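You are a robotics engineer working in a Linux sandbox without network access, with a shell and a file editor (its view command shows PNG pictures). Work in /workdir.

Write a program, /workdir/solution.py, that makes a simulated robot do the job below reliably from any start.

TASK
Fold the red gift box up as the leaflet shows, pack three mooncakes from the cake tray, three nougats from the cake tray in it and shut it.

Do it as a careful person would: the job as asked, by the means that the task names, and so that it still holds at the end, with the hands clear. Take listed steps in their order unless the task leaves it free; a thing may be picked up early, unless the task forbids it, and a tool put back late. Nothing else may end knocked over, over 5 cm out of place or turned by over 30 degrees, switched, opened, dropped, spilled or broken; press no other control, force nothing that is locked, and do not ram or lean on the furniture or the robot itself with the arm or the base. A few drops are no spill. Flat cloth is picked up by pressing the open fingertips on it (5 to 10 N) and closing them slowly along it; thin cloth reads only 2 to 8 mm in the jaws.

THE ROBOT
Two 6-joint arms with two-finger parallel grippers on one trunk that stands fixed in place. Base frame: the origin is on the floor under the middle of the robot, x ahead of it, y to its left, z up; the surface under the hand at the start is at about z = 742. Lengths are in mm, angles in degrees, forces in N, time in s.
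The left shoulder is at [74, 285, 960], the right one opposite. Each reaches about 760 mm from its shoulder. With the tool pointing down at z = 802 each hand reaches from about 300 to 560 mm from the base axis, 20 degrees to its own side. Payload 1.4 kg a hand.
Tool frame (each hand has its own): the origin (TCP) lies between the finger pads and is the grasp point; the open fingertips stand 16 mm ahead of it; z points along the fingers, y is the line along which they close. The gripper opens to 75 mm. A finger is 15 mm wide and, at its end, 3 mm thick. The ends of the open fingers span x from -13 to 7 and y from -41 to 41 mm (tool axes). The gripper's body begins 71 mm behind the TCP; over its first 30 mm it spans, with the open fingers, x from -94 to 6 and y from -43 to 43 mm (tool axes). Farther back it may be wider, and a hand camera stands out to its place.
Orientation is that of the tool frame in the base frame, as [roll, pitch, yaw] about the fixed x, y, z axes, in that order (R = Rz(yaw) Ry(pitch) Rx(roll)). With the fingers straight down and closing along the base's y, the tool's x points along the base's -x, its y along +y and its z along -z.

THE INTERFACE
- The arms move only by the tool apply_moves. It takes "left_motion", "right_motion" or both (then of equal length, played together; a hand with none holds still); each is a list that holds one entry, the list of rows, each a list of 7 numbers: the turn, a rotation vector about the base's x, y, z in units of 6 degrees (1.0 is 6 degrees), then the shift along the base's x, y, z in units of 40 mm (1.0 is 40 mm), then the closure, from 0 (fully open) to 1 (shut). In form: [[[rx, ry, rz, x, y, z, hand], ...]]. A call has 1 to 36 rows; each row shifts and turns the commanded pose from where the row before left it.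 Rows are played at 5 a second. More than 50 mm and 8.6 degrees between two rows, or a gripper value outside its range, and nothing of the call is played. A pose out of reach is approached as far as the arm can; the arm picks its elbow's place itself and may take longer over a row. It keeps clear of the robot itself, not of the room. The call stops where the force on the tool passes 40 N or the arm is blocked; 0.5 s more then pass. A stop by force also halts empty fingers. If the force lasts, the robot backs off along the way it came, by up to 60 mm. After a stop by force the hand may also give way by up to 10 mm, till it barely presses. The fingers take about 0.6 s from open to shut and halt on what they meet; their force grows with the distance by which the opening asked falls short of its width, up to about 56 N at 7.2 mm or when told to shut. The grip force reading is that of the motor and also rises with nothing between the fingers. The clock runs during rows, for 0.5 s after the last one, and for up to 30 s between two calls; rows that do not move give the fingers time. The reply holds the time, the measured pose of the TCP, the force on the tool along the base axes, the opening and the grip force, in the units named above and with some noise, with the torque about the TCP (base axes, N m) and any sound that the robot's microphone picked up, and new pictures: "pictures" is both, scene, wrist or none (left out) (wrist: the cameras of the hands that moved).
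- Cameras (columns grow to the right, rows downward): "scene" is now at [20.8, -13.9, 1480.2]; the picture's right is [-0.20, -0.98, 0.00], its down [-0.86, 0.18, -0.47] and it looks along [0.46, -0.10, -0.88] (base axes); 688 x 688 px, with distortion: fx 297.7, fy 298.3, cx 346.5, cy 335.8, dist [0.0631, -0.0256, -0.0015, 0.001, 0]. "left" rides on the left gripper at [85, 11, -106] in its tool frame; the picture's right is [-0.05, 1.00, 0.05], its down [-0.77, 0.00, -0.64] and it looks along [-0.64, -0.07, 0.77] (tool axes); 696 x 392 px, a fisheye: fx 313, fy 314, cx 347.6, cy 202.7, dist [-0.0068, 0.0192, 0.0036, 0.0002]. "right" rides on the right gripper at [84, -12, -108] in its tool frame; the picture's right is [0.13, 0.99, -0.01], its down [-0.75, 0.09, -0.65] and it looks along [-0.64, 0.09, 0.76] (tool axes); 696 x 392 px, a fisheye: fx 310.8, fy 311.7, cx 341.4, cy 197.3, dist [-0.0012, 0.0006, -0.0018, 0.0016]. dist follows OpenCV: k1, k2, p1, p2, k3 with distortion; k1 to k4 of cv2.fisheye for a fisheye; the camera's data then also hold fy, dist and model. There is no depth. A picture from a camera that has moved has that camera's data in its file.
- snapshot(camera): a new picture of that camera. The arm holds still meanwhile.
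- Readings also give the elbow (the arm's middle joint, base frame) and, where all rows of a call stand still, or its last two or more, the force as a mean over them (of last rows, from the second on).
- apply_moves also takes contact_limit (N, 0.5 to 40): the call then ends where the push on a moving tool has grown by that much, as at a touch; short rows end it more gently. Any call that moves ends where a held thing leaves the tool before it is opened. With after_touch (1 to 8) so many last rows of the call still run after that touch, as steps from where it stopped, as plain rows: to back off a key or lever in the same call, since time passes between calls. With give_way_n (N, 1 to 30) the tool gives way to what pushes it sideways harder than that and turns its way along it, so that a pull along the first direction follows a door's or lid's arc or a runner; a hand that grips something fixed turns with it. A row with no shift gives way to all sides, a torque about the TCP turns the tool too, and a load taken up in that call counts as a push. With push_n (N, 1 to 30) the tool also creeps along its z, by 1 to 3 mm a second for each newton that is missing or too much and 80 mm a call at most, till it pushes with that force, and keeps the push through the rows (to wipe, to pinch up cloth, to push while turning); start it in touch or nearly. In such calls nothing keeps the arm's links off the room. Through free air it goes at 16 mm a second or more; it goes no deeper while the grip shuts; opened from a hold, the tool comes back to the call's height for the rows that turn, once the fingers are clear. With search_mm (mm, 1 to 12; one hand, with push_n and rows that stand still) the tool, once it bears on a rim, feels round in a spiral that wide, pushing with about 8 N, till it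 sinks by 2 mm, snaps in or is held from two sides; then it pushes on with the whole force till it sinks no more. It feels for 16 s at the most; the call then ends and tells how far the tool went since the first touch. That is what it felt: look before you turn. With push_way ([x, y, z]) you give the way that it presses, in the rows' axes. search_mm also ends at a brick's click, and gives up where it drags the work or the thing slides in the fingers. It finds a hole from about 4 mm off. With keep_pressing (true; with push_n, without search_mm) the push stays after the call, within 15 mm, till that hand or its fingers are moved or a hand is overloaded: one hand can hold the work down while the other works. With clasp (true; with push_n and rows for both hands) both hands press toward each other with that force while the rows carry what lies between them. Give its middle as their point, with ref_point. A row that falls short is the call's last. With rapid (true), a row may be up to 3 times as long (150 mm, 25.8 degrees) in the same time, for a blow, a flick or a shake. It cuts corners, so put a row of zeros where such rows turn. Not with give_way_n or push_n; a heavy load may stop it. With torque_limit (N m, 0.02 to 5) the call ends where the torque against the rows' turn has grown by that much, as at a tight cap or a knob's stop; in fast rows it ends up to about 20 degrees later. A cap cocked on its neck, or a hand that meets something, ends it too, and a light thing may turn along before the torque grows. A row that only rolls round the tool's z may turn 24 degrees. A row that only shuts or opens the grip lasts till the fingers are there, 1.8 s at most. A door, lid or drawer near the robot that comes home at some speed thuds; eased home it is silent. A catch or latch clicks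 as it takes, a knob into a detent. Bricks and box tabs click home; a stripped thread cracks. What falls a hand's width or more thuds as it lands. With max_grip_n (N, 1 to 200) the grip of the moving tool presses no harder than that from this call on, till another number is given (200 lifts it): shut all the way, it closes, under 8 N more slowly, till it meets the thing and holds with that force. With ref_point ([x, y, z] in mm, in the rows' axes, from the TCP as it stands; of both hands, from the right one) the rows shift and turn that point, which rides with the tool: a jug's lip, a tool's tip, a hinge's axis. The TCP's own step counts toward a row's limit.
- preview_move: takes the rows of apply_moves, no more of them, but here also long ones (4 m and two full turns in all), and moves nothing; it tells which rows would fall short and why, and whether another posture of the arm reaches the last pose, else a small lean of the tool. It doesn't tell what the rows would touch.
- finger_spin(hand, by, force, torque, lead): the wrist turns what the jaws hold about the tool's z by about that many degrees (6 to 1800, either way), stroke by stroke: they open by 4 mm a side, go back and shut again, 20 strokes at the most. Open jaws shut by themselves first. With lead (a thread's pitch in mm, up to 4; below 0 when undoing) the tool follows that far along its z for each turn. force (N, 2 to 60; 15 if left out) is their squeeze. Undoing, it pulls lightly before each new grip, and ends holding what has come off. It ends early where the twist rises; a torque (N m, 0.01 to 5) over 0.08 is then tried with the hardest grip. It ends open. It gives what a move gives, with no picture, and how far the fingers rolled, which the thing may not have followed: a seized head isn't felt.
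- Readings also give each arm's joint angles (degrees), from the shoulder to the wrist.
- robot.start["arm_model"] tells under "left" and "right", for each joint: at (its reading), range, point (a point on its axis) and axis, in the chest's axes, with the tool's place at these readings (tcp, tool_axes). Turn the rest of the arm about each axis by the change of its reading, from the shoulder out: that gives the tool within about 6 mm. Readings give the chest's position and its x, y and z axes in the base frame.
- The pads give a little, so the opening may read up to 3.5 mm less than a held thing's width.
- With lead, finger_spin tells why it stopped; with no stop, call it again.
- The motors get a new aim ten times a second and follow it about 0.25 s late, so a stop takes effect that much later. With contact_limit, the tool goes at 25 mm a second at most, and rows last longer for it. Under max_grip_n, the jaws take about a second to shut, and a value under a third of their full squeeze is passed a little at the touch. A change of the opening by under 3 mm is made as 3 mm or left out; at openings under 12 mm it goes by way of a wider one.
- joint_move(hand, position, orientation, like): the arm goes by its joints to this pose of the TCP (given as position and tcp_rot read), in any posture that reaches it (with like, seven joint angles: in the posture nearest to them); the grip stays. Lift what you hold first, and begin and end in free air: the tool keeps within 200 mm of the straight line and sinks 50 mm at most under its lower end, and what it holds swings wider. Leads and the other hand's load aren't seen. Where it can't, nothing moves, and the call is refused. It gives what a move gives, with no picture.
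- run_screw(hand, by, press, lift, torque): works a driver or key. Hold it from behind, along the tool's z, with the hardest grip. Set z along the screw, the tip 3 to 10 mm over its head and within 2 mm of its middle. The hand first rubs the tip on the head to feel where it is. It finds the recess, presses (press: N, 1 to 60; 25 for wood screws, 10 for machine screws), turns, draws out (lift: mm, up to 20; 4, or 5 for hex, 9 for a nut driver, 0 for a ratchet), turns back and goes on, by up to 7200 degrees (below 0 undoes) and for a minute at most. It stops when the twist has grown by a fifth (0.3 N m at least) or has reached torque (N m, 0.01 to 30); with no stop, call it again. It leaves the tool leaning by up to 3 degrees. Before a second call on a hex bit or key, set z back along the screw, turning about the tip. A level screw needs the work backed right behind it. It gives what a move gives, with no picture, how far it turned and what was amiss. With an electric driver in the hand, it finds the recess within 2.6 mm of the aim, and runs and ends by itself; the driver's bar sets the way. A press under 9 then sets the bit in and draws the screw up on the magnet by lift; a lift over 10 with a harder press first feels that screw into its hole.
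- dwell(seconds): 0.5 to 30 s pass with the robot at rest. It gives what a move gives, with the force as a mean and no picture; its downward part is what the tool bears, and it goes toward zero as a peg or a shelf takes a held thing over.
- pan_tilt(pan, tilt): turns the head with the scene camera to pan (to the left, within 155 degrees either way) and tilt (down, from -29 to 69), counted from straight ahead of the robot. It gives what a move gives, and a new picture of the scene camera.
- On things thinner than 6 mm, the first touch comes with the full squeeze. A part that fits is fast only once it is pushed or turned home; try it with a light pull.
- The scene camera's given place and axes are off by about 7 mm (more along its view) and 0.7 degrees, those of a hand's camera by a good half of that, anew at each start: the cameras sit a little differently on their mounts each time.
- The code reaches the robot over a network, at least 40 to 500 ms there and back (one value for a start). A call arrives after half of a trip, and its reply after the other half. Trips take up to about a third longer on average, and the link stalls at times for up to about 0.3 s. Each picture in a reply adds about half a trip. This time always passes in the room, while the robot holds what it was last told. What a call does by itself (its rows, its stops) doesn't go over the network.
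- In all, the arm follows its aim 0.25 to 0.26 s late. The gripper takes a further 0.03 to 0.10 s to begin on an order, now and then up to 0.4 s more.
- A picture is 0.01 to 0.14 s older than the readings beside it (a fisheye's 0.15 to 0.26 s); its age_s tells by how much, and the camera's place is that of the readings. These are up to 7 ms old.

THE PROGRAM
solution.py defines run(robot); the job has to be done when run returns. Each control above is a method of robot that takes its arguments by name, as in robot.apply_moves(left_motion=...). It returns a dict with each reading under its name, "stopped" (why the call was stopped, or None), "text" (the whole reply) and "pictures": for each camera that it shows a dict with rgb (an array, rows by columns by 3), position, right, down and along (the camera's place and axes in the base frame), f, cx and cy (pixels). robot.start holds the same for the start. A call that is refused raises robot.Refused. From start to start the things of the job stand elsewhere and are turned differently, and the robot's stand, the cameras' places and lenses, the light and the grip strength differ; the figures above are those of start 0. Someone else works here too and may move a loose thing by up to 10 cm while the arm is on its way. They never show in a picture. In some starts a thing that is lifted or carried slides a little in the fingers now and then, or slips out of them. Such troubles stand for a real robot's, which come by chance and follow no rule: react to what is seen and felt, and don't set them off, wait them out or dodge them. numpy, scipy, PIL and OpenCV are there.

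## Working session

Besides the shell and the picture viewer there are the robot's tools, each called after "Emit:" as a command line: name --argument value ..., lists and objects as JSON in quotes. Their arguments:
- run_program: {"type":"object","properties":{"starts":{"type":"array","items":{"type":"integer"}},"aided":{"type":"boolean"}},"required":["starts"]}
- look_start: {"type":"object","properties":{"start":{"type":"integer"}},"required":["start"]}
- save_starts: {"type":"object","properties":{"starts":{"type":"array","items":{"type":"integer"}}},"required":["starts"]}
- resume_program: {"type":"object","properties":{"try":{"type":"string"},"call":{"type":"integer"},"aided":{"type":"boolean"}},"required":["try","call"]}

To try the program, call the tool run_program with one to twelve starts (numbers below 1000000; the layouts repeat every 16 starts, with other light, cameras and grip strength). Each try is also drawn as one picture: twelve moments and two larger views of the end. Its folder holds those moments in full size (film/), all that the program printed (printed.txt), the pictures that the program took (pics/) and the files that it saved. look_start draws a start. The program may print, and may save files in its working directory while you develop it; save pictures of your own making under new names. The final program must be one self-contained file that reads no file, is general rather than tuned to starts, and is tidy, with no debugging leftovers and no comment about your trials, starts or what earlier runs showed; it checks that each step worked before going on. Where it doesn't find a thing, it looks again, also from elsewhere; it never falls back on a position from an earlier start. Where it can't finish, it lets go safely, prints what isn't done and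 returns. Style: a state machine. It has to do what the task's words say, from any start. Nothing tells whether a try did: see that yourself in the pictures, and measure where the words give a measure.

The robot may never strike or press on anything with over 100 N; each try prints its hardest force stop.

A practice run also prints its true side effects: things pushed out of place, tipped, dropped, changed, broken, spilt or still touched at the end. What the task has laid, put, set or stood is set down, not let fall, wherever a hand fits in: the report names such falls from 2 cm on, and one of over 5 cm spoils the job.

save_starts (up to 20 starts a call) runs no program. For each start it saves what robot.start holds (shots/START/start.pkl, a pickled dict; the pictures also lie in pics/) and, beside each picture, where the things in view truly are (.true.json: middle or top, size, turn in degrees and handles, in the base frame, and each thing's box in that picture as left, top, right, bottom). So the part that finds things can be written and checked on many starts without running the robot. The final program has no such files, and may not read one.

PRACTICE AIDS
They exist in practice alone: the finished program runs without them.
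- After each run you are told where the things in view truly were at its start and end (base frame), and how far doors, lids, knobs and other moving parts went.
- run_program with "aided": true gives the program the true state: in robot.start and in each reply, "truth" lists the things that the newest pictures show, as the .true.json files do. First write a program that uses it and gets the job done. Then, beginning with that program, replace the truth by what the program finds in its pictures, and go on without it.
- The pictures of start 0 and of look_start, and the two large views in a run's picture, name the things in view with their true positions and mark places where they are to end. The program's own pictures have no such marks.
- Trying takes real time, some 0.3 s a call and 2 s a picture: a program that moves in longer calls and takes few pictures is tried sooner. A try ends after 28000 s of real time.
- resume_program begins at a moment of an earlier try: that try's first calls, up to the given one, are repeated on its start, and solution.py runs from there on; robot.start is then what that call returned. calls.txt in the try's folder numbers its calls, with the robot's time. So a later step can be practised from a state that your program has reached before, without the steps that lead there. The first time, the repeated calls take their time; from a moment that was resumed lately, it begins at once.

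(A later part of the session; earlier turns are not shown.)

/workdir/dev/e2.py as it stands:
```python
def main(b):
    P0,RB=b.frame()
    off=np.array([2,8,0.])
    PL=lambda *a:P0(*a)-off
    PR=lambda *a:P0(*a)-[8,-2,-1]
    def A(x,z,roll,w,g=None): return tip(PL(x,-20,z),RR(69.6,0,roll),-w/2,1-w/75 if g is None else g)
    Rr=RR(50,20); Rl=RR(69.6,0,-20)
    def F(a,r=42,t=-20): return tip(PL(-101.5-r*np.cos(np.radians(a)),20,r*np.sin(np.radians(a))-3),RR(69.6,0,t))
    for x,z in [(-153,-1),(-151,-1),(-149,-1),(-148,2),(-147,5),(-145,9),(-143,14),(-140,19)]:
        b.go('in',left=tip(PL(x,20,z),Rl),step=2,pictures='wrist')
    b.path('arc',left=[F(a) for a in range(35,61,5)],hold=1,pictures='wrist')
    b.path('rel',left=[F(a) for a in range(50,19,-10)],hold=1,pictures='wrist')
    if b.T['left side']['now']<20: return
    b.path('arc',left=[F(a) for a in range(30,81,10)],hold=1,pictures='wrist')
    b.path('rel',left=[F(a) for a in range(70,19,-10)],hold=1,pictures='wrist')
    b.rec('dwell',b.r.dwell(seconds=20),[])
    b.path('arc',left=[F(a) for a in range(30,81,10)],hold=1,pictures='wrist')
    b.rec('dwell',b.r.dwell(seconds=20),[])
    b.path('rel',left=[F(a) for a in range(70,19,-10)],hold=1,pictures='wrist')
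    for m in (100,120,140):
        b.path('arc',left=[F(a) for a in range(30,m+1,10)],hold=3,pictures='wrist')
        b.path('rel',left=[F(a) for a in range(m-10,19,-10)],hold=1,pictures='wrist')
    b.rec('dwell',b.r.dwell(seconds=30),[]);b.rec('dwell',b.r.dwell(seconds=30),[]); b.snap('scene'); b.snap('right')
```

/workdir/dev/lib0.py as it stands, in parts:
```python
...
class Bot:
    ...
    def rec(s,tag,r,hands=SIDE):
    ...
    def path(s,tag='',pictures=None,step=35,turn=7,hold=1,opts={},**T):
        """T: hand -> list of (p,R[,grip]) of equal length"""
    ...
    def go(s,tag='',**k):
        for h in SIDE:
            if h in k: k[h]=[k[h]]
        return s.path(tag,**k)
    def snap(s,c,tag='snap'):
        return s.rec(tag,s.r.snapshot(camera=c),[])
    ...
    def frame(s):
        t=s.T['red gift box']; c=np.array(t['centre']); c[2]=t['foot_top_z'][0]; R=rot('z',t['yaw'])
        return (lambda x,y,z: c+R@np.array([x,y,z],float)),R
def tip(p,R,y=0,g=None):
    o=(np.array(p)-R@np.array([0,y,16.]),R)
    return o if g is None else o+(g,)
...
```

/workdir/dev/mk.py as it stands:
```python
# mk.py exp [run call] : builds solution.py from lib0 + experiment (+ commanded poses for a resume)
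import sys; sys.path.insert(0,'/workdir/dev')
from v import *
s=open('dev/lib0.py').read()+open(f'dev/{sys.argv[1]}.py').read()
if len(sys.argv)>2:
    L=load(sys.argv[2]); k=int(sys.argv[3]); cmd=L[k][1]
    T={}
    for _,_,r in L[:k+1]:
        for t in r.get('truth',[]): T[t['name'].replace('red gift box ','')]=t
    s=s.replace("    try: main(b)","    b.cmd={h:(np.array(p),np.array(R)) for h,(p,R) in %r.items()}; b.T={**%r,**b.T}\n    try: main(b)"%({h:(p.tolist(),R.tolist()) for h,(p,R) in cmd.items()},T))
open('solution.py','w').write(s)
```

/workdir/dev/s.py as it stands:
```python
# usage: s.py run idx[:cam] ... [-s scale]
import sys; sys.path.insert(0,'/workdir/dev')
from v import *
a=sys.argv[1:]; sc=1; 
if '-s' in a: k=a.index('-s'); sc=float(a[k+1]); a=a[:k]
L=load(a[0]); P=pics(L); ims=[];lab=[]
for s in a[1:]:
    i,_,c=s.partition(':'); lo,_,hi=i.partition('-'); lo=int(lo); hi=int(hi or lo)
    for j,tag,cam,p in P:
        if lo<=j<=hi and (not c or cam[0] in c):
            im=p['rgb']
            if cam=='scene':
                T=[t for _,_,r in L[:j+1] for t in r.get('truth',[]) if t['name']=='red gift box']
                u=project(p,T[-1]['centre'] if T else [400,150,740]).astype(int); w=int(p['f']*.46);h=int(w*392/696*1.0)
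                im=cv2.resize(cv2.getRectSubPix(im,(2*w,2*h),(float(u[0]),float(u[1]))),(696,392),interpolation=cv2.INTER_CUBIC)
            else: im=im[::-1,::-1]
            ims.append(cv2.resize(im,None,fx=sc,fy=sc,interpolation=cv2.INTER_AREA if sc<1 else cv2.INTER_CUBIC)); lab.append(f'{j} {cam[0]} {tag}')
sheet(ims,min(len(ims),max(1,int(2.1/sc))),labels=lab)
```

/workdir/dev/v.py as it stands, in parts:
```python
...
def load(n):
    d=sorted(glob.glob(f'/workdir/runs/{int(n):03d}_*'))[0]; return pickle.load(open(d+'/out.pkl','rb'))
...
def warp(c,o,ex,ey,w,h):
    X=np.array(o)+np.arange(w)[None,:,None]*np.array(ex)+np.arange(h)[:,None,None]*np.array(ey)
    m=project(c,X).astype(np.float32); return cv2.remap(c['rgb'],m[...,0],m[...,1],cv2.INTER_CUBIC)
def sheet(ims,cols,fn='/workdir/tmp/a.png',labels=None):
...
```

Emit:
resume_program --try "013_start0" --call 15 --aided true

```text
start 0: the program ran to its end; ended at 44 s after 10 calls; force stops 0; side effects: gift is still touched; picture: runs/014_start0/film.png
truly, at the start (base frame, mm): red gift box middle [425.0, 126.0, 744.0], turned -20.0 degrees; mooncake middle [471.0, -344.0, 756.0], turned 10.0 degrees; red gift box inside top [425.0, 128.0, 745.0], turned -20.0 degrees; mooncake middle [358.0, -272.0, 756.0], turned 133.0 degrees; mooncake middle [450.0, -170.0, 756.0], turned 145.0 degrees; nougat middle [388.0, -363.0, 756.0], turned 123.0 degrees; nougat middle [361.0, -186.0, 756.0], turned -17.0 degrees; nougat middle [459.0, -262.0, 756.0], turned 31.0 degrees; red gift box left front ear middle [265.0, 66.0, 744.0], turned to -0.0 degrees (shut 90.0, open 0.0); cake tray middle [414.0, -260.0, 749.0], turned -167.0 degrees; red gift box wall top middle [375.0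, -8.0, 744.0], turned to -0.0 degrees (shut 90.0, open 0.0); red gift box inner wall middle [364.0, -35.0, 744.0], turned to -0.0 degrees (shut 90.0, open 0.0); red gift box front wall middle [385.0, 20.0, 744.0], turned to -0.0 degrees (shut 90.0, open 0.0); red gift box left side middle [305.0, 171.0, 744.0], turned to 0.0 degrees (shut 90.0, open 0.0); red gift box right front ear middle [505.0, -24.0, 744.0], turned to 0.0 degrees (shut 90.0, open 0.0); red gift box left back ear middle [344.0, 276.0, 744.0], turned to 0.0 degrees (shut 90.0, open 0.0)
truly, at the end (base frame, mm): red gift box middle [427.0, 126.0, 744.0], turned -20.0 degrees; mooncake middle [471.0, -344.0, 756.0], turned 10.0 degrees; red gift box inside top [427.0, 127.0, 745.0], turned -20.0 degrees; nougat middle [388.0, -363.0, 756.0], turned 123.0 degrees; red gift box left side middle [307.0, 169.0, 749.0], turned to 10.9 degrees (shut 90.0, open 0.0); red gift box front wall middle [388.0, 19.0, 744.0], turned to 0.0 degrees (shut 90.0, open 0.0); red gift box wall top middle [378.0, -9.0, 744.0], turned to -0.0 degrees (shut 90.0, open 0.0); red gift box right front ear middle [508.0, -24.0, 744.0], turned to 0.0 degrees (shut 90.0, open 0.0); red gift box left back ear middle [345.0, 275.0, 749.0], turned to 0.0 degrees (shut 90.0, open 0.0); red gift box inner wall middle [368.0, -37.0, 744.0], turned to -0.0 degrees (shut 90.0, open 0.0); red gift box right side middle [547.0, 82.0, 744.0], turned to 0.0 degrees (shut 90.0, open 0.0); red gift box left front ear middle [268.0, 63.0, 749.0], turned to -0.0 degrees (shut 90.0, open 0.0); red gift box back wall middle [465.0, 232.0, 744.0], turned to -0.0 degrees (shut 90.0, open 0.0); red gift box right back ear middle [585.0, 187.0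, 744.0], turned to 0.0 degrees (shut 90.0, open 0.0); red gift box left lid wing middle [393.0, 377.0, 744.0], turned to 0.0 degrees (shut 90.0, open 0.0); red gift box lid middle [502.0, 333.0, 744.0], turned to -0.0 degrees (shut 90.0, open 0.0)
truly, parts that move: red gift box left front ear turns from 90 (shut) to 0 (open) degrees: -0 at the start, -0 to -0 on the way, -0 at the end; red gift box wall top turns from 90 (shut) to 0 (open) degrees: -0 at the start, -0 to -0 on the way, -0 at the end; red gift box inner wall turns from 90 (shut) to 0 (open) degrees: -0 at the start, -0 to -0 on the way, -0 at the end; red gift box front wall turns from 90 (shut) to 0 (open) degrees: -0 at the start, -0 to -0 on the way, 0 at the end; red gift box left side turns from 90 (shut) to 0 (open) degrees: 0 at the start, 0 to 16.7 on the way, 10.9 at the end; red gift box right front ear turns from 90 (shut) to 0 (open) degrees: 0 at the start, 0 to 0.1 on the way, 0 at the end; red gift box left back ear turns from 90 (shut) to 0 (open) degrees: 0 at the start, 0 to 0 on the way, 0 at the end; red gift box back wall turns from 90 (shut) to 0 (open) degrees: 0.1 at the start, 0 to 0.1 on the way, -0 at the end
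```

```bash
cd /workdir; cat runs/014*/log.txt | cut -c1-300;  python3 dev/s.py 14 3 9 20 21 25 26 -s 0.7
```

```text
#1 in |l 279.6 190.7 755.7 e -2.3 0.7 -0.3 r 0.3 0.3 0.0 F -3 0 2 w 0.0/43 T ls=7 box ([426.0, 125.0, 744.0], -20.0, 0)
#2 in |l 279.7 190.8 755.7 e -4.1 1.5 -0.3 r 0.3 0.6 0.0 F -2 0 1 w 0.0/43 T ls=7 box ([427.0, 125.0, 744.0], -20.0, 0)
#3 in |l 279.6 190.3 754.8 e -6.1 1.6 -1.2 r 0.5 1.0 -0.2 F -2 1 2 w 0.0/44 T ls=6
#4 in |l 280.0 190.0 756.4 e -6.6 1.7 -2.6 r 0.5 1.2 -0.2 F -2 1 -2 w 0.0/43 T ls=8
#5 in |l 280.4 189.9 760.0 e -7.2 1.9 -2.0 r 0.6 1.1 -0.2 F -1 0 -2 w 0.0/43 T ls=12
#6 in |l 281.4 190.6 761.7 e -8.1 3.3 -4.3 r 0.7 1.7 -0.2 F -2 -0 -2 w 0.0/43 T ls=13
#7 in |l 281.4 189.5 767.9 e -9.9 2.9 -3.1 r 0.9 1.7 -0.4 F -1 2 -3 w 0.0/43 T ls=17
#8 in |l 290.4 187.8 774.8 e -3.8 2.2 -1.2 r 0.4 0.6 -0.2 F 1 -1 -2 w 0.0/43 T ls=11
#9 arc |l 309.4 178.1 790.5 e -1.2 -1.5 0.1 r -0.0 -0.1 -0.1 F -1 0 -2 w 0.0/44 T ls=11 box ([427.0, 126.0, 744.0], -20.0, 0)
#10 rel |l 291.0 185.0 767.1 e -2.2 -0.9 -1.3 r 0.0 0.1 0.0 F -1 -1 2 w 0.0/43 T ls=11
```

View /workdir/tmp/a.png

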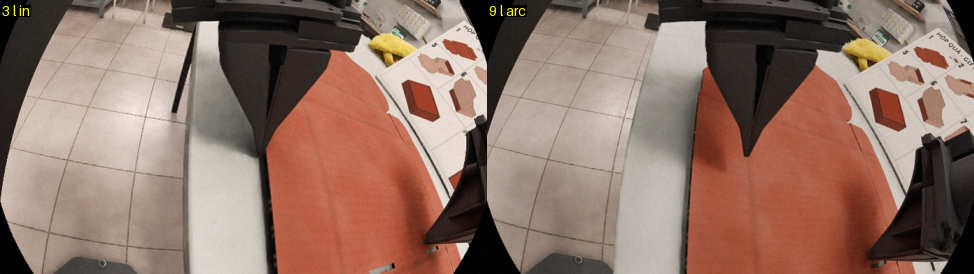

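```bash
cd /workdir; python3 - <<'EOF'
s=open('dev/e2.py').read()
a=s.index("    for x,z in"); b=s.index("    b.path('rel'")
s=s[:a]+'''    for x,z in [(-140,3),(-128,7),(-124,16),(-120,26),(-118,34)]:
        b.go('in',left=tip(PL(x,20,z),Rl),step=4,hold=0,pictures='wrist')
    b.path('arc',left=[F(60)],hold=1,pictures='wrist')
'''+s[b:]
open('dev/e2.py','w').write(s)
EOF
python3 dev/mk.py e2 13 6
```

```text
(no output)
```

Emit:
resume_program --try "013_start0" --call 15 --aided true

```text
start 0: the program ran to its end; ended at 39 s after 7 calls; force stops 0; side effects: gift is still touched; picture: runs/015_start0/film.png
truly, at the start (base frame, mm): red gift box middle [425.0, 126.0, 744.0], turned -20.0 degrees; mooncake middle [471.0, -344.0, 756.0], turned 10.0 degrees; red gift box inside top [425.0, 128.0, 745.0], turned -20.0 degrees; mooncake middle [358.0, -272.0, 756.0], turned 133.0 degrees; mooncake middle [450.0, -170.0, 756.0], turned 145.0 degrees; nougat middle [388.0, -363.0, 756.0], turned 123.0 degrees; nougat middle [361.0, -186.0, 756.0], turned -17.0 degrees; nougat middle [459.0, -262.0, 756.0], turned 31.0 degrees; red gift box left front ear middle [265.0, 66.0, 744.0], turned to -0.0 degrees (shut 90.0, open 0.0); cake tray middle [414.0, -260.0, 749.0], turned -167.0 degrees; red gift box wall top middle [375.0, -8.0, 744.0], turned to -0.0 degrees (shut 90.0, open 0.0); red gift box inner wall middle [364.0, -35.0, 744.0], turned to -0.0 degrees (shut 90.0, open 0.0); red gift box front wall middle [385.0, 20.0, 744.0], turned to -0.0 degrees (shut 90.0, open 0.0); red gift box left side middle [305.0, 171.0, 744.0], turned to 0.0 degrees (shut 90.0, open 0.0); red gift box right front ear middle [505.0, -24.0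, 744.0], turned to 0.0 degrees (shut 90.0, open 0.0); red gift box left back ear middle [344.0, 276.0, 744.0], turned to 0.0 degrees (shut 90.0, open 0.0)
truly, at the end (base frame, mm): red gift box middle [432.0, 125.0, 744.0], turned -21.0 degrees; mooncake middle [471.0, -344.0, 756.0], turned 10.0 degrees; red gift box inside top [432.0, 127.0, 745.0], turned -21.0 degrees; nougat middle [388.0, -363.0, 756.0], turned 123.0 degrees; red gift box left side middle [313.0, 171.0, 750.0], turned to 14.0 degrees (shut 90.0, open 0.0); red gift box front wall middle [391.0, 19.0, 744.0], turned to 0.1 degrees (shut 90.0, open 0.0); red gift box wall top middle [381.0, -8.0, 744.0], turned to -0.0 degrees (shut 90.0, open 0.0); red gift box right front ear middle [511.0, -26.0, 744.0], turned to 0.1 degrees (shut 90.0, open 0.0); red gift box inner wall middle [370.0, -36.0, 744.0], turned to -0.0 degrees (shut 90.0, open 0.0); red gift box left back ear middle [353.0, 276.0, 750.0], turned to 0.0 degrees (shut 90.0, open 0.0); red gift box right side middle [551.0, 79.0, 744.0], turned to 0.0 degrees (shut 90.0, open 0.0); red gift box left front ear middle [273.0, 66.0, 750.0], turned to -0.0 degrees (shut 90.0, open 0.0); red gift box back wall middle [472.0, 231.0, 744.0], turned to 0.0 degrees (shut 90.0, open 0.0); red gift box right back ear middle [592.0, 185.0, 744.0], turned to 0.0 degrees (shut 90.0, open 0.0); red gift box left lid wing middle [402.0, 377.0, 744.0], turned to 0.0 degrees (shut 90.0, open 0.0); red gift box lid middle [511.0, 332.0, 744.0], turned to -0.0 degrees (shut 90.0, open 0.0)
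truly, parts that move: red gift box left front ear turns from 90 (shut) to 0 (open) degrees: -0 at the start, -0 to -0 on the way, -0 at the end; red gift box wall top turns from 90 (shut) to 0 (open) degrees: -0 at the start, -0 to -0 on the way, -0 at the end; red gift box inner wall turns from 90 (shut) to 0 (open) degrees: -0 at the start, -0 to -0 on the way, -0 at the end; red gift box front wall turns from 90 (shut) to 0 (open) degrees: -0 at the start, -0 to 0.1 on the way, 0.1 at the end; red gift box left side turns from 90 (shut) to 0 (open) degrees: 0 at the start, 0 to 35.7 on the way, 14 at the end; red gift box right front ear turns from 90 (shut) to 0 (open) degrees: 0 at the start, 0 to 0.1 on the way, 0.1 at the end; red gift box left back ear turns from 90 (shut) to 0 (open) degrees: 0 at the start, 0 to 0 on the way, 0 at the end; red gift box right side turns from 90 (shut) to 0 (open) degrees: 0 at the start, 0 to 0 on the way, 0 at the end
```

```bash
cd /workdir; cat runs/015*/log.txt | cut -c1-300;  python3 dev/s.py 15 3 5 17 18 21 22 -s 0.7
```

```text
#1 in |l 280.0 189.3 755.2 e -14.2 3.7 -4.8 r 1.4 3.0 -0.5 F -4 3 1 w 0.0/43 T ls=5 box ([426.0, 125.0, 744.0], -20.0, 0)
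#2 in |l 281.6 189.1 756.4 e -23.8 7.6 -7.6 r 2.3 5.1 -0.9 F -7 4 2 w 0.0/43 T ls=6 box ([427.0, 125.0, 744.0], -20.0, 0)
#3 in |l 284.3 188.7 764.6 e -24.9 8.6 -8.4 r 2.7 5.4 -1.0 F -5 3 -2 w 0.0/43 T ls=14 box ([428.0, 125.0, 744.0], -20.0, 0)
#4 in |l 289.9 188.7 773.4 e -23.0 10.0 -9.6 r 3.0 5.2 -0.8 F -6 2 -2 w 0.0/43 T ls=24 box ([431.0, 125.0, 744.0], -21.0, 0)
#5 in |l 295.1 187.3 782.9 e -19.7 9.2 -8.1 r 3.0 4.0 -0.7 F -1 3 -5 w 0.0/43 T ls=36 fw=0 rfe=0 bw=-0 box ([432.0, 125.0, 744.0], -21.0, 0)
#6 arc |l 295.1 187.9 783.4 e -15.5 8.3 -7.0 r 2.8 3.4 -0.6 F 0 0 -4 w 0.0/43 T ls=35 fw=0 rfe=0 bw=-0 lid=0
#7 rel |l 292.2 186.3 768.8 e -1.0 0.4 0.4 r 0.5 0.0 0.0 F -0 0 3 w 0.0/43 T ls=14 fw=0 rfe=0
```

View /workdir/tmp/a.png

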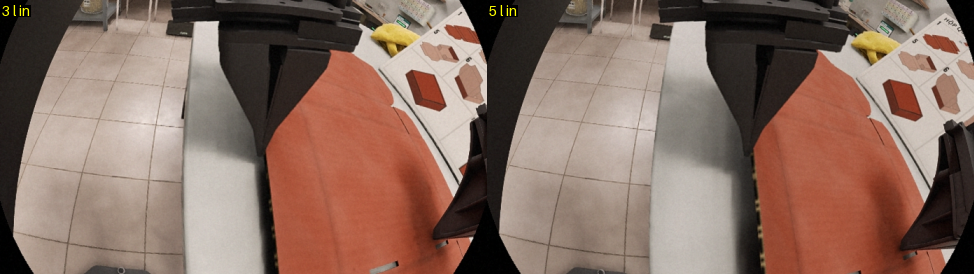

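```bash
cd /workdir; python3 - <<'EOF'
s=open('dev/e2.py').read()
a=s.index("    for x,z in")
s=s[:a]+'''    for m,w in ((80,0),(100,0),(100,20),(120,0),(140,0),(160,0)):
        b.path('arc%d'%m,left=[F(a,36) for a in range(60,m+1,10)],hold=3,pictures='wrist')
        if w: b.rec('dwell',b.r.dwell(seconds=w),['left'])
        b.path('rel',left=[F(a,36) for a in range(m-10,19,-10)],hold=1,pictures='wrist')
        if m==100: b.rec('dwell',b.r.dwell(seconds=20),[])
        if m<160: b.path('',left=[F(a,36) for a in (30,45,60)],hold=0)
    b.rec('dwell',b.r.dwell(seconds=30),[]);b.rec('dwell',b.r.dwell(seconds=30),[]); b.snap('scene'); b.snap('right')
'''
open('dev/e2.py','w').write(s)
EOF
python3 dev/mk.py e2 15 5
```

```text
(no output)
```

Emit:
resume_program --try "015_start0" --call 20 --aided true

```text
start 0: the program ran to its end; ended at 200 s after 24 calls; force stops 0; side effects: gift is still touched; picture: runs/016_start0/film.png
truly, at the start (base frame, mm): red gift box middle [425.0, 126.0, 744.0], turned -20.0 degrees; mooncake middle [471.0, -344.0, 756.0], turned 10.0 degrees; red gift box inside top [425.0, 128.0, 745.0], turned -20.0 degrees; mooncake middle [358.0, -272.0, 756.0], turned 133.0 degrees; mooncake middle [450.0, -170.0, 756.0], turned 145.0 degrees; nougat middle [388.0, -363.0, 756.0], turned 123.0 degrees; nougat middle [361.0, -186.0, 756.0], turned -17.0 degrees; nougat middle [459.0, -262.0, 756.0], turned 31.0 degrees; red gift box left front ear middle [265.0, 66.0, 744.0], turned to -0.0 degrees (shut 90.0, open 0.0); cake tray middle [414.0, -260.0, 749.0], turned -167.0 degrees; red gift box wall top middle [375.0, -8.0, 744.0], turned to -0.0 degrees (shut 90.0, open 0.0); red gift box inner wall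 middle [364.0, -35.0, 744.0], turned to -0.0 degrees (shut 90.0, open 0.0); red gift box front wall middle [385.0, 20.0, 744.0], turned to -0.0 degrees (shut 90.0, open 0.0); red gift box left side middle [305.0, 171.0, 744.0], turned to 0.0 degrees (shut 90.0, open 0.0); red gift box right front ear middle [505.0, -24.0, 744.0], turned to 0.0 degrees (shut 90.0, open 0.0); red gift box left back ear middle [344.0, 276.0, 744.0], turned to 0.0 degrees (shut 90.0, open 0.0)
truly, at the end (base frame, mm): red gift box middle [449.0, 121.0, 744.0], turned -22.0 degrees; mooncake middle [471.0, -344.0, 756.0], turned 10.0 degrees; red gift box inside top [450.0, 122.0, 745.0], turned -22.0 degrees; nougat middle [388.0, -363.0, 756.0], turned 123.0 degrees; red gift box left side middle [331.0, 169.0, 749.0], turned to 11.9 degrees (shut 90.0, open 0.0); red gift box front wall middle [406.0, 16.0, 744.0], turned to 0.1 degrees (shut 90.0, open 0.0); red gift box wall top middle [395.0, -12.0, 744.0], turned to -0.0 degrees (shut 90.0, open 0.0); red gift box inner wall middle [383.0, -39.0, 744.0], turned to -0.0 degrees (shut 90.0, open 0.0); red gift box right front ear middle [525.0, -32.0, 744.0], turned to 0.1 degrees (shut 90.0, open 0.0); red gift box left back ear middle [374.0, 273.0, 749.0], turned to 0.0 degrees (shut 90.0, open 0.0); red gift box right side middle [568.0, 72.0, 744.0], turned to 0.0 degrees (shut 90.0, open 0.0); red gift box left front ear middle [288.0, 65.0, 749.0], turned to -0.0 degrees (shut 90.0, open 0.0); red gift box back wall middle [492.0, 225.0, 744.0], turned to -0.0 degrees (shut 90.0, open 0.0); red gift box right back ear middle [610.0, 176.0, 744.0], turned to 0.0 degrees (shut 90.0, open 0.0); red gift box left lid wing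 middle [426.0, 373.0, 744.0], turned to 0.0 degrees (shut 90.0, open 0.0); red gift box lid middle [534.0, 325.0, 744.0], turned to 0.0 degrees (shut 90.0, open 0.0)
truly, parts that move: red gift box left front ear turns from 90 (shut) to 0 (open) degrees: -0 at the start, -0 to -0 on the way, -0 at the end; red gift box wall top turns from 90 (shut) to 0 (open) degrees: -0 at the start, -0 to -0 on the way, -0 at the end; red gift box inner wall turns from 90 (shut) to 0 (open) degrees: -0 at the start, -0 to -0 on the way, -0 at the end; red gift box front wall turns from 90 (shut) to 0 (open) degrees: -0 at the start, -0 to 0.1 on the way, 0.1 at the end; red gift box left side turns from 90 (shut) to 0 (open) degrees: 0 at the start, 0 to 35.7 on the way, 11.9 at the end; red gift box right front ear turns from 90 (shut) to 0 (open) degrees: 0 at the start, 0 to 0.1 on the way, 0.1 at the end; red gift box left back ear turns from 90 (shut) to 0 (open) degrees: 0 at the start, 0 to 0 on the way, 0 at the end; red gift box right side turns from 90 (shut) to 0 (open) degrees: 0 at the start, 0 to 0 on the way, 0 at the end
```

```bash
cd /workdir; cat runs/016*/log.txt | sed 's/[a-z]*=-\?0 *//g' | cut -c1-300;  python3 dev/s.py 16 1 2 19 20 23 24 -s 0.7
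```

```text
#1 arc80 |l 306.2 189.3 778.9 e -25.2 13.1 -10.6 r 3.6 5.6 -0.8 F -7 4 1 w 0.0/42 T ls=30 box ([443.0, 123.0, 744.0], -23.0, 0)
#2 rel |l 299.0 191.7 764.3 e -6.7 5.6 -2.0 r 2.1 1.0 -0.1 F -0 2 3 w 0.0/43 T ls=15 
#3  |l 305.4 189.5 779.1 e -15.1 9.1 -6.1 r 2.6 3.3 -0.2 F -4 0 -2 w 0.0/43 T ls=30 
#4 arc100 |l 311.9 185.6 778.4 e -31.2 13.9 -11.1 r 4.1 6.7 -1.0 F -9 6 1 w 0.0/43 T ls=28 box ([449.0, 120.0, 744.0], -22.0, 0)
#5 rel |l 303.7 186.4 766.4 e -2.0 0.3 0.1 r 0.3 0.1 -0.1 F 0 -0 3 w 0.0/44 T ls=12 
#6 dwell T ls=12 
#7  |l 319.9 180.1 786.1 e -0.6 -0.3 0.9 r 0.1 0.1 -0.1 F 0 2 -2 w 0.0/43 T ls=12 
#8 arc100 |l 342.9 171.7 789.3 e -0.2 -0.0 -0.2 r -0.1 -0.1 -0.1 F -2 1 1 w 0.0/43 T ls=12 
#9 dwell |l 342.9 171.7 789.3 e -0.2 -0.0 -0.2 r -0.1 -0.1 -0.1 F -2 1 1 w 0.0/43 T ls=12 
#10 rel |l 304.6 186.7 766.8 e -1.1 0.6 0.5 r 0.2 0.2 0.0 F -0 0 2 w 0.0/44 T ls=12 
#11 dwell T ls=12 
#12  |l 318.5 179.7 785.1 e -2.0 -0.7 -0.1 r -0.1 0.1 -0.2 F -1 -0 -2 w 0.0/44 T ls=12 
#13 arc120 |l 353.5 166.7 784.4 e -0.6 -0.8 -0.8 r -0.1 0.3 -0.3 F -2 1 1 w 0.0/43 T ls=12 
#14 rel |l 304.3 186.0 767.2 e -1.4 -0.1 0.9 r 0.1 0.2 0.1 F -0 -0 2 w 0.0/44 T ls=12 
#15  |l 318.2 179.7 785.8 e -2.3 -0.7 0.6 r 0.0 0.1 -0.1 F -0 1 -2 w 0.0/44 T ls=12 
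#16 arc140 |l 361.2 163.6 777.4 e -1.8 -0.5 0.2 r -0.1 0.3 -0.3 F -2 1 1 w 0.0/43 T ls=12 
#17 rel |l 304.6 186.5 766.5 e -1.1 0.4 0.2 r 0.0 0.1 0.0 F -0 0 2 w 0.0/43 T ls=12 
#18  |l 319.8 180.0 784.3 e -0.7 -0.4 -0.9 r 0.0 0.1 -0.1 F 0 1 -2 w 0.0/43 T ls=12 
#19 arc160 |l 367.1 161.9 767.1 e -1.8 0.1 0.8 r -0.1 0.3 -0.2 F -2 1 2 w 0.0/43 T ls=12 
#20 rel |l 305.1 187.3 767.1 e -0.6 1.2 0.8 r 0.1 0.1 0.1 F 0 -1 2 w 0.0/43 T ls=12 
#21 dwell T ls=12 
#22 dwell T ls=12 box ([449.0, 121.0, 744.0], -22.0, 0)
#23 snap T ls=12 
#24 snap T ls=12 
```

View /workdir/tmp/a.png

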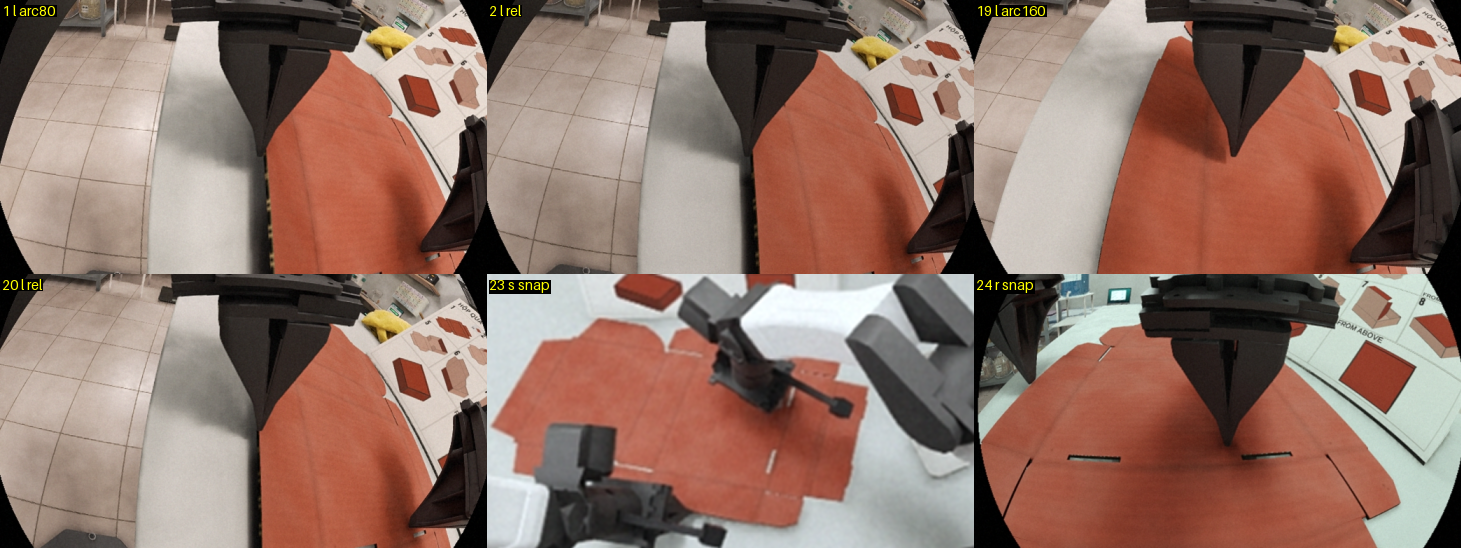

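```bash
cd /workdir; python3 - <<'EOF'
s=open('dev/e2.py').read()
a=s.index("    for m,w in")
s=s[:a]+'''    for x,z in [(-112,42),(-105,48),(-98,51),(-92,50)]:
        b.go('in',left=tip(PL(x,20,z),Rl),step=4,hold=0,pictures='wrist')
    if b.T['left side']['now']<50: return
    for m,w in ((100,0),(100,20),(120,0),(140,0),(160,0),(0,0)):
        P0,RB=b.frame()
        b.path('rel',left=[F(a,40) for a in (80,60,40)]+[F(20,50)],hold=1,pictures='wrist')
        if m==120: b.rec('dwell',b.r.dwell(seconds=20),[])
        if b.T['left side']['now']<30 or not m: break
        b.path('arc%d'%m,left=[F(a,44) for a in range(30,m+1,10)],hold=3,pictures='wrist')
        if w: b.rec('dwell',b.r.dwell(seconds=w),['left'])
        b.path('',left=[F(a,42) for a in range(m,79,-10)],hold=0)
    b.rec('dwell',b.r.dwell(seconds=30),[]);b.rec('dwell',b.r.dwell(seconds=30),[]); b.snap('scene'); b.snap('right')
'''
open('dev/e2.py','w').write(s)
EOF
python3 dev/mk.py e2 15 5
```

```text
(no output)
```

Emit:
resume_program --try "015_start0" --call 20 --aided true

```text
start 0: the program ran to its end; ended at 181 s after 26 calls; force stops 1, the hardest at 44 N; side effects: gift is still touched; picture: runs/017_start0/film.png
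truly, at the start (base frame, mm): red gift box middle [425.0, 126.0, 744.0], turned -20.0 degrees; mooncake middle [471.0, -344.0, 756.0], turned 10.0 degrees; red gift box inside top [425.0, 128.0, 745.0], turned -20.0 degrees; mooncake middle [358.0, -272.0, 756.0], turned 133.0 degrees; mooncake middle [450.0, -170.0, 756.0], turned 145.0 degrees; nougat middle [388.0, -363.0, 756.0], turned 123.0 degrees; nougat middle [361.0, -186.0, 756.0], turned -17.0 degrees; nougat middle [459.0, -262.0, 756.0], turned 31.0 degrees; red gift box left front ear middle [265.0, 66.0, 744.0], turned to -0.0 degrees (shut 90.0, open 0.0); cake tray middle [414.0, -260.0, 749.0], turned -167.0 degrees; red gift box wall top middle [375.0, -8.0, 744.0], turned to -0.0 degrees (shut 90.0, open 0.0); red gift box inner wall middle [364.0, -35.0, 744.0], turned to -0.0 degrees (shut 90.0, open 0.0); red gift box front wall middle [385.0, 20.0, 744.0], turned to -0.0 degrees (shut 90.0, open 0.0); red gift box left side middle [305.0, 171.0, 744.0], turned to 0.0 degrees (shut 90.0, open 0.0); red gift box right front ear middle [505.0, -24.0, 744.0], turned to 0.0 degrees (shut 90.0, open 0.0); red gift box left back ear middle [344.0, 276.0, 744.0], turned to 0.0 degrees (shut 90.0, open 0.0)
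truly, at the end (base frame, mm): red gift box middle [450.0, 120.0, 744.0], turned -22.0 degrees; mooncake middle [471.0, -344.0, 756.0], turned 10.0 degrees; red gift box inside top [451.0, 122.0, 745.0], turned -22.0 degrees; nougat middle [388.0, -363.0, 756.0], turned 123.0 degrees; red gift box left side middle [351.0, 160.0, 770.0], turned to 77.7 degrees (shut 90.0, open 0.0); red gift box front wall middle [408.0, 15.0, 744.0], turned to 0.0 degrees (shut 90.0, open 0.0); red gift box wall top middle [397.0, -12.0, 744.0], turned to -0.0 degrees (shut 90.0, open 0.0); red gift box inner wall middle [386.0, -40.0, 744.0], turned to -0.0 degrees (shut 90.0, open 0.0); red gift box left back ear middle [389.0, 266.0, 769.0], turned to -8.0 degrees (shut 90.0, open 0.0); red gift box right front ear middle [527.0, -32.0, 744.0], turned to 0.1 degrees (shut 90.0, open 0.0); red gift box right side middle [569.0, 73.0, 744.0], turned to 0.0 degrees (shut 90.0, open 0.0); red gift box left front ear middle [305.0, 58.0, 769.0], turned to -8.0 degrees (shut 90.0, open 0.0); red gift box back wall middle [492.0, 226.0, 744.0], turned to -0.0 degrees (shut 90.0, open 0.0); red gift box right back ear middle [611.0, 177.0, 744.0], turned to 0.0 degrees (shut 90.0, open 0.0); red gift box left lid wing middle [424.0, 373.0, 744.0], turned to 0.0 degrees (shut 90.0, open 0.0); red gift box lid middle [532.0, 326.0, 744.0], turned to 0.0 degrees (shut 90.0, open 0.0)
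truly, parts that move: red gift box left front ear turns from 90 (shut) to 0 (open) degrees: -0 at the start, -20.9 to -0 on the way, -8 at the end; red gift box wall top turns from 90 (shut) to 0 (open) degrees: -0 at the start, -0 to -0 on the way, -0 at the end; red gift box inner wall turns from 90 (shut) to 0 (open) degrees: -0 at the start, -0 to -0 on the way, -0 at the end; red gift box front wall turns from 90 (shut) to 0 (open) degrees: -0 at the start, -0 to 0.1 on the way, 0 at the end; red gift box left side turns from 90 (shut) to 0 (open) degrees: 0 at the start, 0 to 143.3 on the way, 77.7 at the end; red gift box right front ear turns from 90 (shut) to 0 (open) degrees: 0 at the start, 0 to 0.1 on the way, 0.1 at the end; red gift box left back ear turns from 90 (shut) to 0 (open) degrees: 0 at the start, -21.1 to 0 on the way, -8 at the end; red gift box right side turns from 90 (shut) to 0 (open) degrees: 0 at the start, 0 to 0 on the way, 0 at the end
```

```bash
cd /workdir; cat runs/017*/log.txt | sed 's/[a-z]*=-\?0 *//g' | cut -c1-300;  python3 dev/s.py 17 4 5 16-30 -s 0.7
```

```text
#1 in |l 303.8 188.6 788.5 e -23.7 10.9 -10.5 r 3.5 5.0 -0.7 F -9 5 0 w 0.0/43 T ls=43 box ([435.0, 126.0, 744.0], -22.0, 0)
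#2 in |l 311.9 186.2 795.7 e -22.1 11.0 -9.3 r 3.3 4.4 -0.8 F -4 3 -2 w 0.0/43 T ls=54 box ([436.0, 126.0, 744.0], -22.0, 0)
#3 in |l 318.2 183.5 799.8 e -22.3 10.8 -8.2 r 3.5 4.7 -0.9 F -6 5 2 w 0.0/43 T ls=63 
#4 in |l 327.2 178.5 800.8 e -18.9 8.0 -6.2 r 2.7 4.0 -0.9 F -7 4 5 w 0.0/43 T ls=75 
#5 rel |l 297.2 192.1 769.3 e -1.5 -2.0 -1.8 r 0.0 0.1 -0.1 F -0 0 2 w 0.0/43 T ls=36 
#6 arc100 |l 334.0 176.8 793.4 e -15.3 3.2 -4.0 r 1.2 3.1 -0.9 F -6 3 3 w 0.0/43 T ls=82 
#7  |l 325.9 181.2 790.0 e -9.6 2.0 -5.4 r 1.0 2.2 -0.5 F 1 -0 -2 w 0.0/43 T ls=71 
#8 rel |l 297.8 194.6 770.0 e -0.9 0.5 -1.1 r 0.0 0.1 0.1 F 1 -2 0 w 0.0/43 T ls=41 
#9 arc100 |l 334.3 177.4 793.0 e -15.0 3.8 -4.4 r 1.1 2.9 -0.8 F -6 3 2 w 0.0/42 T ls=82 
#10 dwell |l 334.5 177.4 793.0 e -14.8 3.8 -4.4 r 1.1 2.8 -0.8 F -5 2 1 w 0.0/43 T ls=82 box ([437.0, 126.0, 744.0], -22.0, 0)
#11  |l 326.4 181.0 791.4 e -9.1 1.8 -4.0 r 1.0 2.0 -0.4 F 1 -0 -2 w 0.0/43 T ls=72 
#12 rel |l 297.8 193.0 770.2 e -1.9 -1.1 -0.9 r 0.2 0.2 0.1 F 3 0 -3 w 0.0/43 T ls=47 
#13 dwell T ls=47 
#14 arc120 |l 345.2 172.5 787.1 e -18.5 4.3 -5.0 r 1.2 3.5 -1.1 F -6 3 3 w 0.0/43 T ls=100 
#15  |l 329.5 180.8 792.2 e -7.0 1.6 -3.2 r 0.6 1.5 -0.3 F 2 -0 -1 w 0.0/43 T ls=75 box ([437.0, 126.0, 744.0], -23.0, 0)
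#16 rel |l 299.4 196.6 771.6 e -1.6 0.3 0.5 r 0.1 0.3 0.1 F 2 -2 -2 w 0.0/43 T ls=52 
#17 arc140 |l 362.0 167.2 778.0 e -13.3 2.4 -4.3 r 0.8 2.8 -0.9 F -6 3 5 w 0.0/43 T ls=135 lbe=-1 lfe=-1
#18  |l 333.6 181.9 793.6 e -3.9 1.1 -1.8 r 0.4 0.7 0.0 F 2 -1 -2 w 0.0/44 T ls=79 lbe=-1 lfe=-1
#19 rel |l 297.1 195.3 771.6 e -3.9 -1.0 0.5 r 0.2 0.2 0.2 F 3 -2 -2 w 0.0/43 T ls=71 lbe=-1 lfe=-1
#20 arc160 STOP stopped in row 16 (left hand): the force on the tool passed its limit at 44 N (the readings are from after the stop); the commanded pose is now the me |l 369.8 162.2 775.2 e -12.5 0.4 6.1 r -0.5 2.0 -1.2 F -15 14 38 w 0.0/0 T ls=143 lbe=-21 lfe=-21 box ([443.0, 123.0, 744.0], -23.0, 
#21  |l 335.9 181.0 792.6 e -1.6 0.2 -2.8 r 0.4 0.9 0.3 F 1 -1 0 w 0.0/0 T ls=78 lbe=-8 lfe=-8 box ([450.0, 120.0, 744.0], -22.0, 0)
#22 rel |l 309.4 190.8 767.5 e -3.3 2.7 -3.6 r 0.9 0.8 0.5 F 1 -1 -0 w 0.0/0 T ls=78 lbe=-8 lfe=-8 
#23 dwell T ls=78 lbe=-8 lfe=-8 
#24 dwell T ls=78 lbe=-8 lfe=-8
#25 snap T ls=78 lbe=-8 lfe=-8
#26 snap T ls=78 lbe=-8 lfe=-8
```

View /workdir/tmp/a.png

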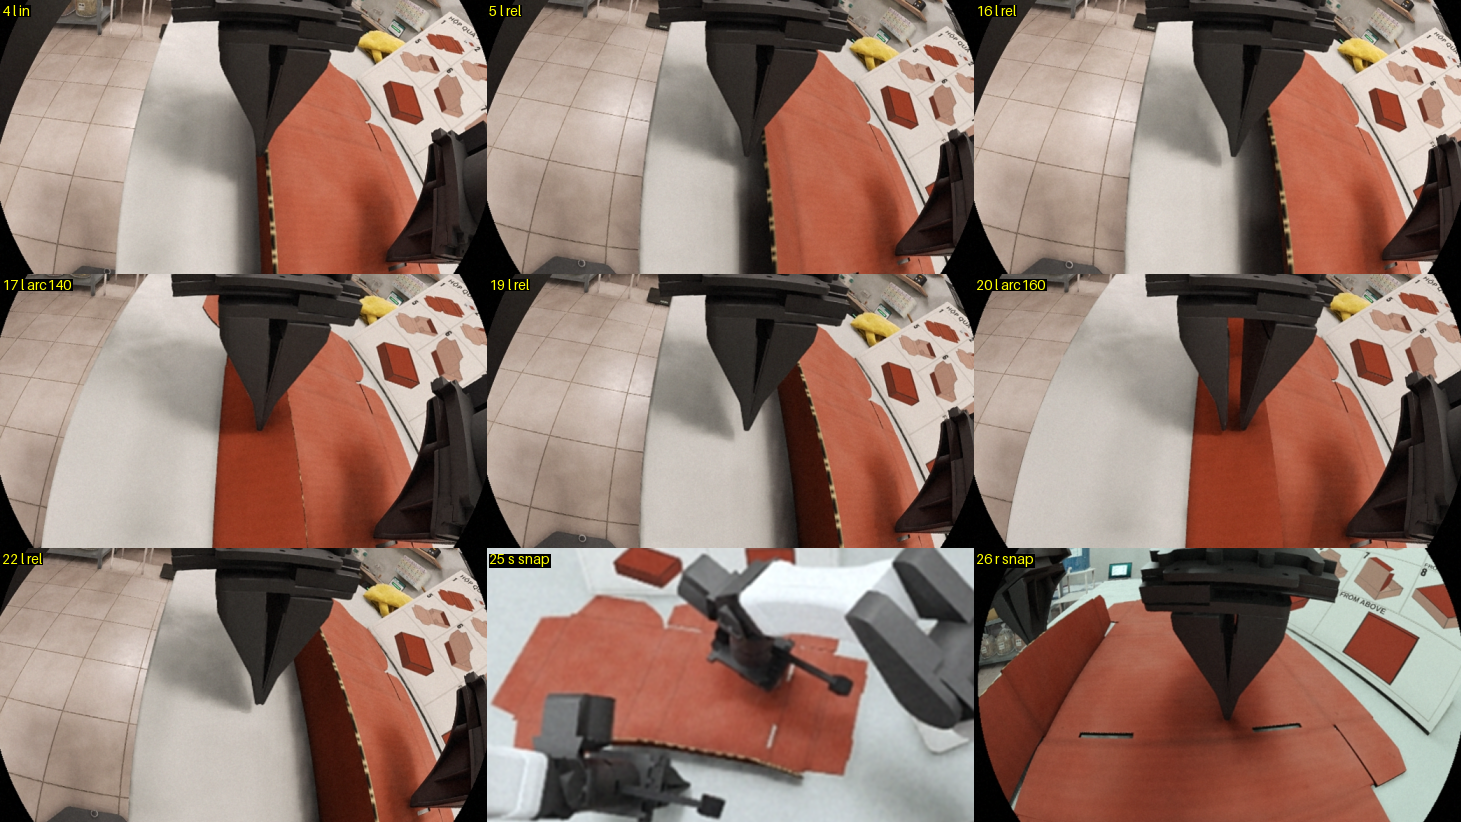

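```bash
cd /workdir
python3 -c "
import sys,json; sys.path.insert(0,'dev')
from v import *
ims=[]
for i in range(16):
    s=pickle.load(open(f'shots/{i}/start.pkl','rb')); T=json.load(open(f'shots/{i}/pics/000_left.true.json'))['things']; z=[t for t in T if t['name']=='red gift box'][0]['foot_top_z'][0]
    im=warp(s['pictures']['scene'],[1000,800,z],[0,-4,0],[-4,0,0],375,240).copy()
    for x in range(200,1000,200):
        for y in range(-600,800,200): cv2.circle(im,((800-y)//4,(1000-x)//4),3 if (x,y)==(400,0) else 1,(0,0,255),-1)
    ims.append(im)
sheet(ims,4,labels=[str(i) for i in range(16)])
"
```

```text
(no output)
```

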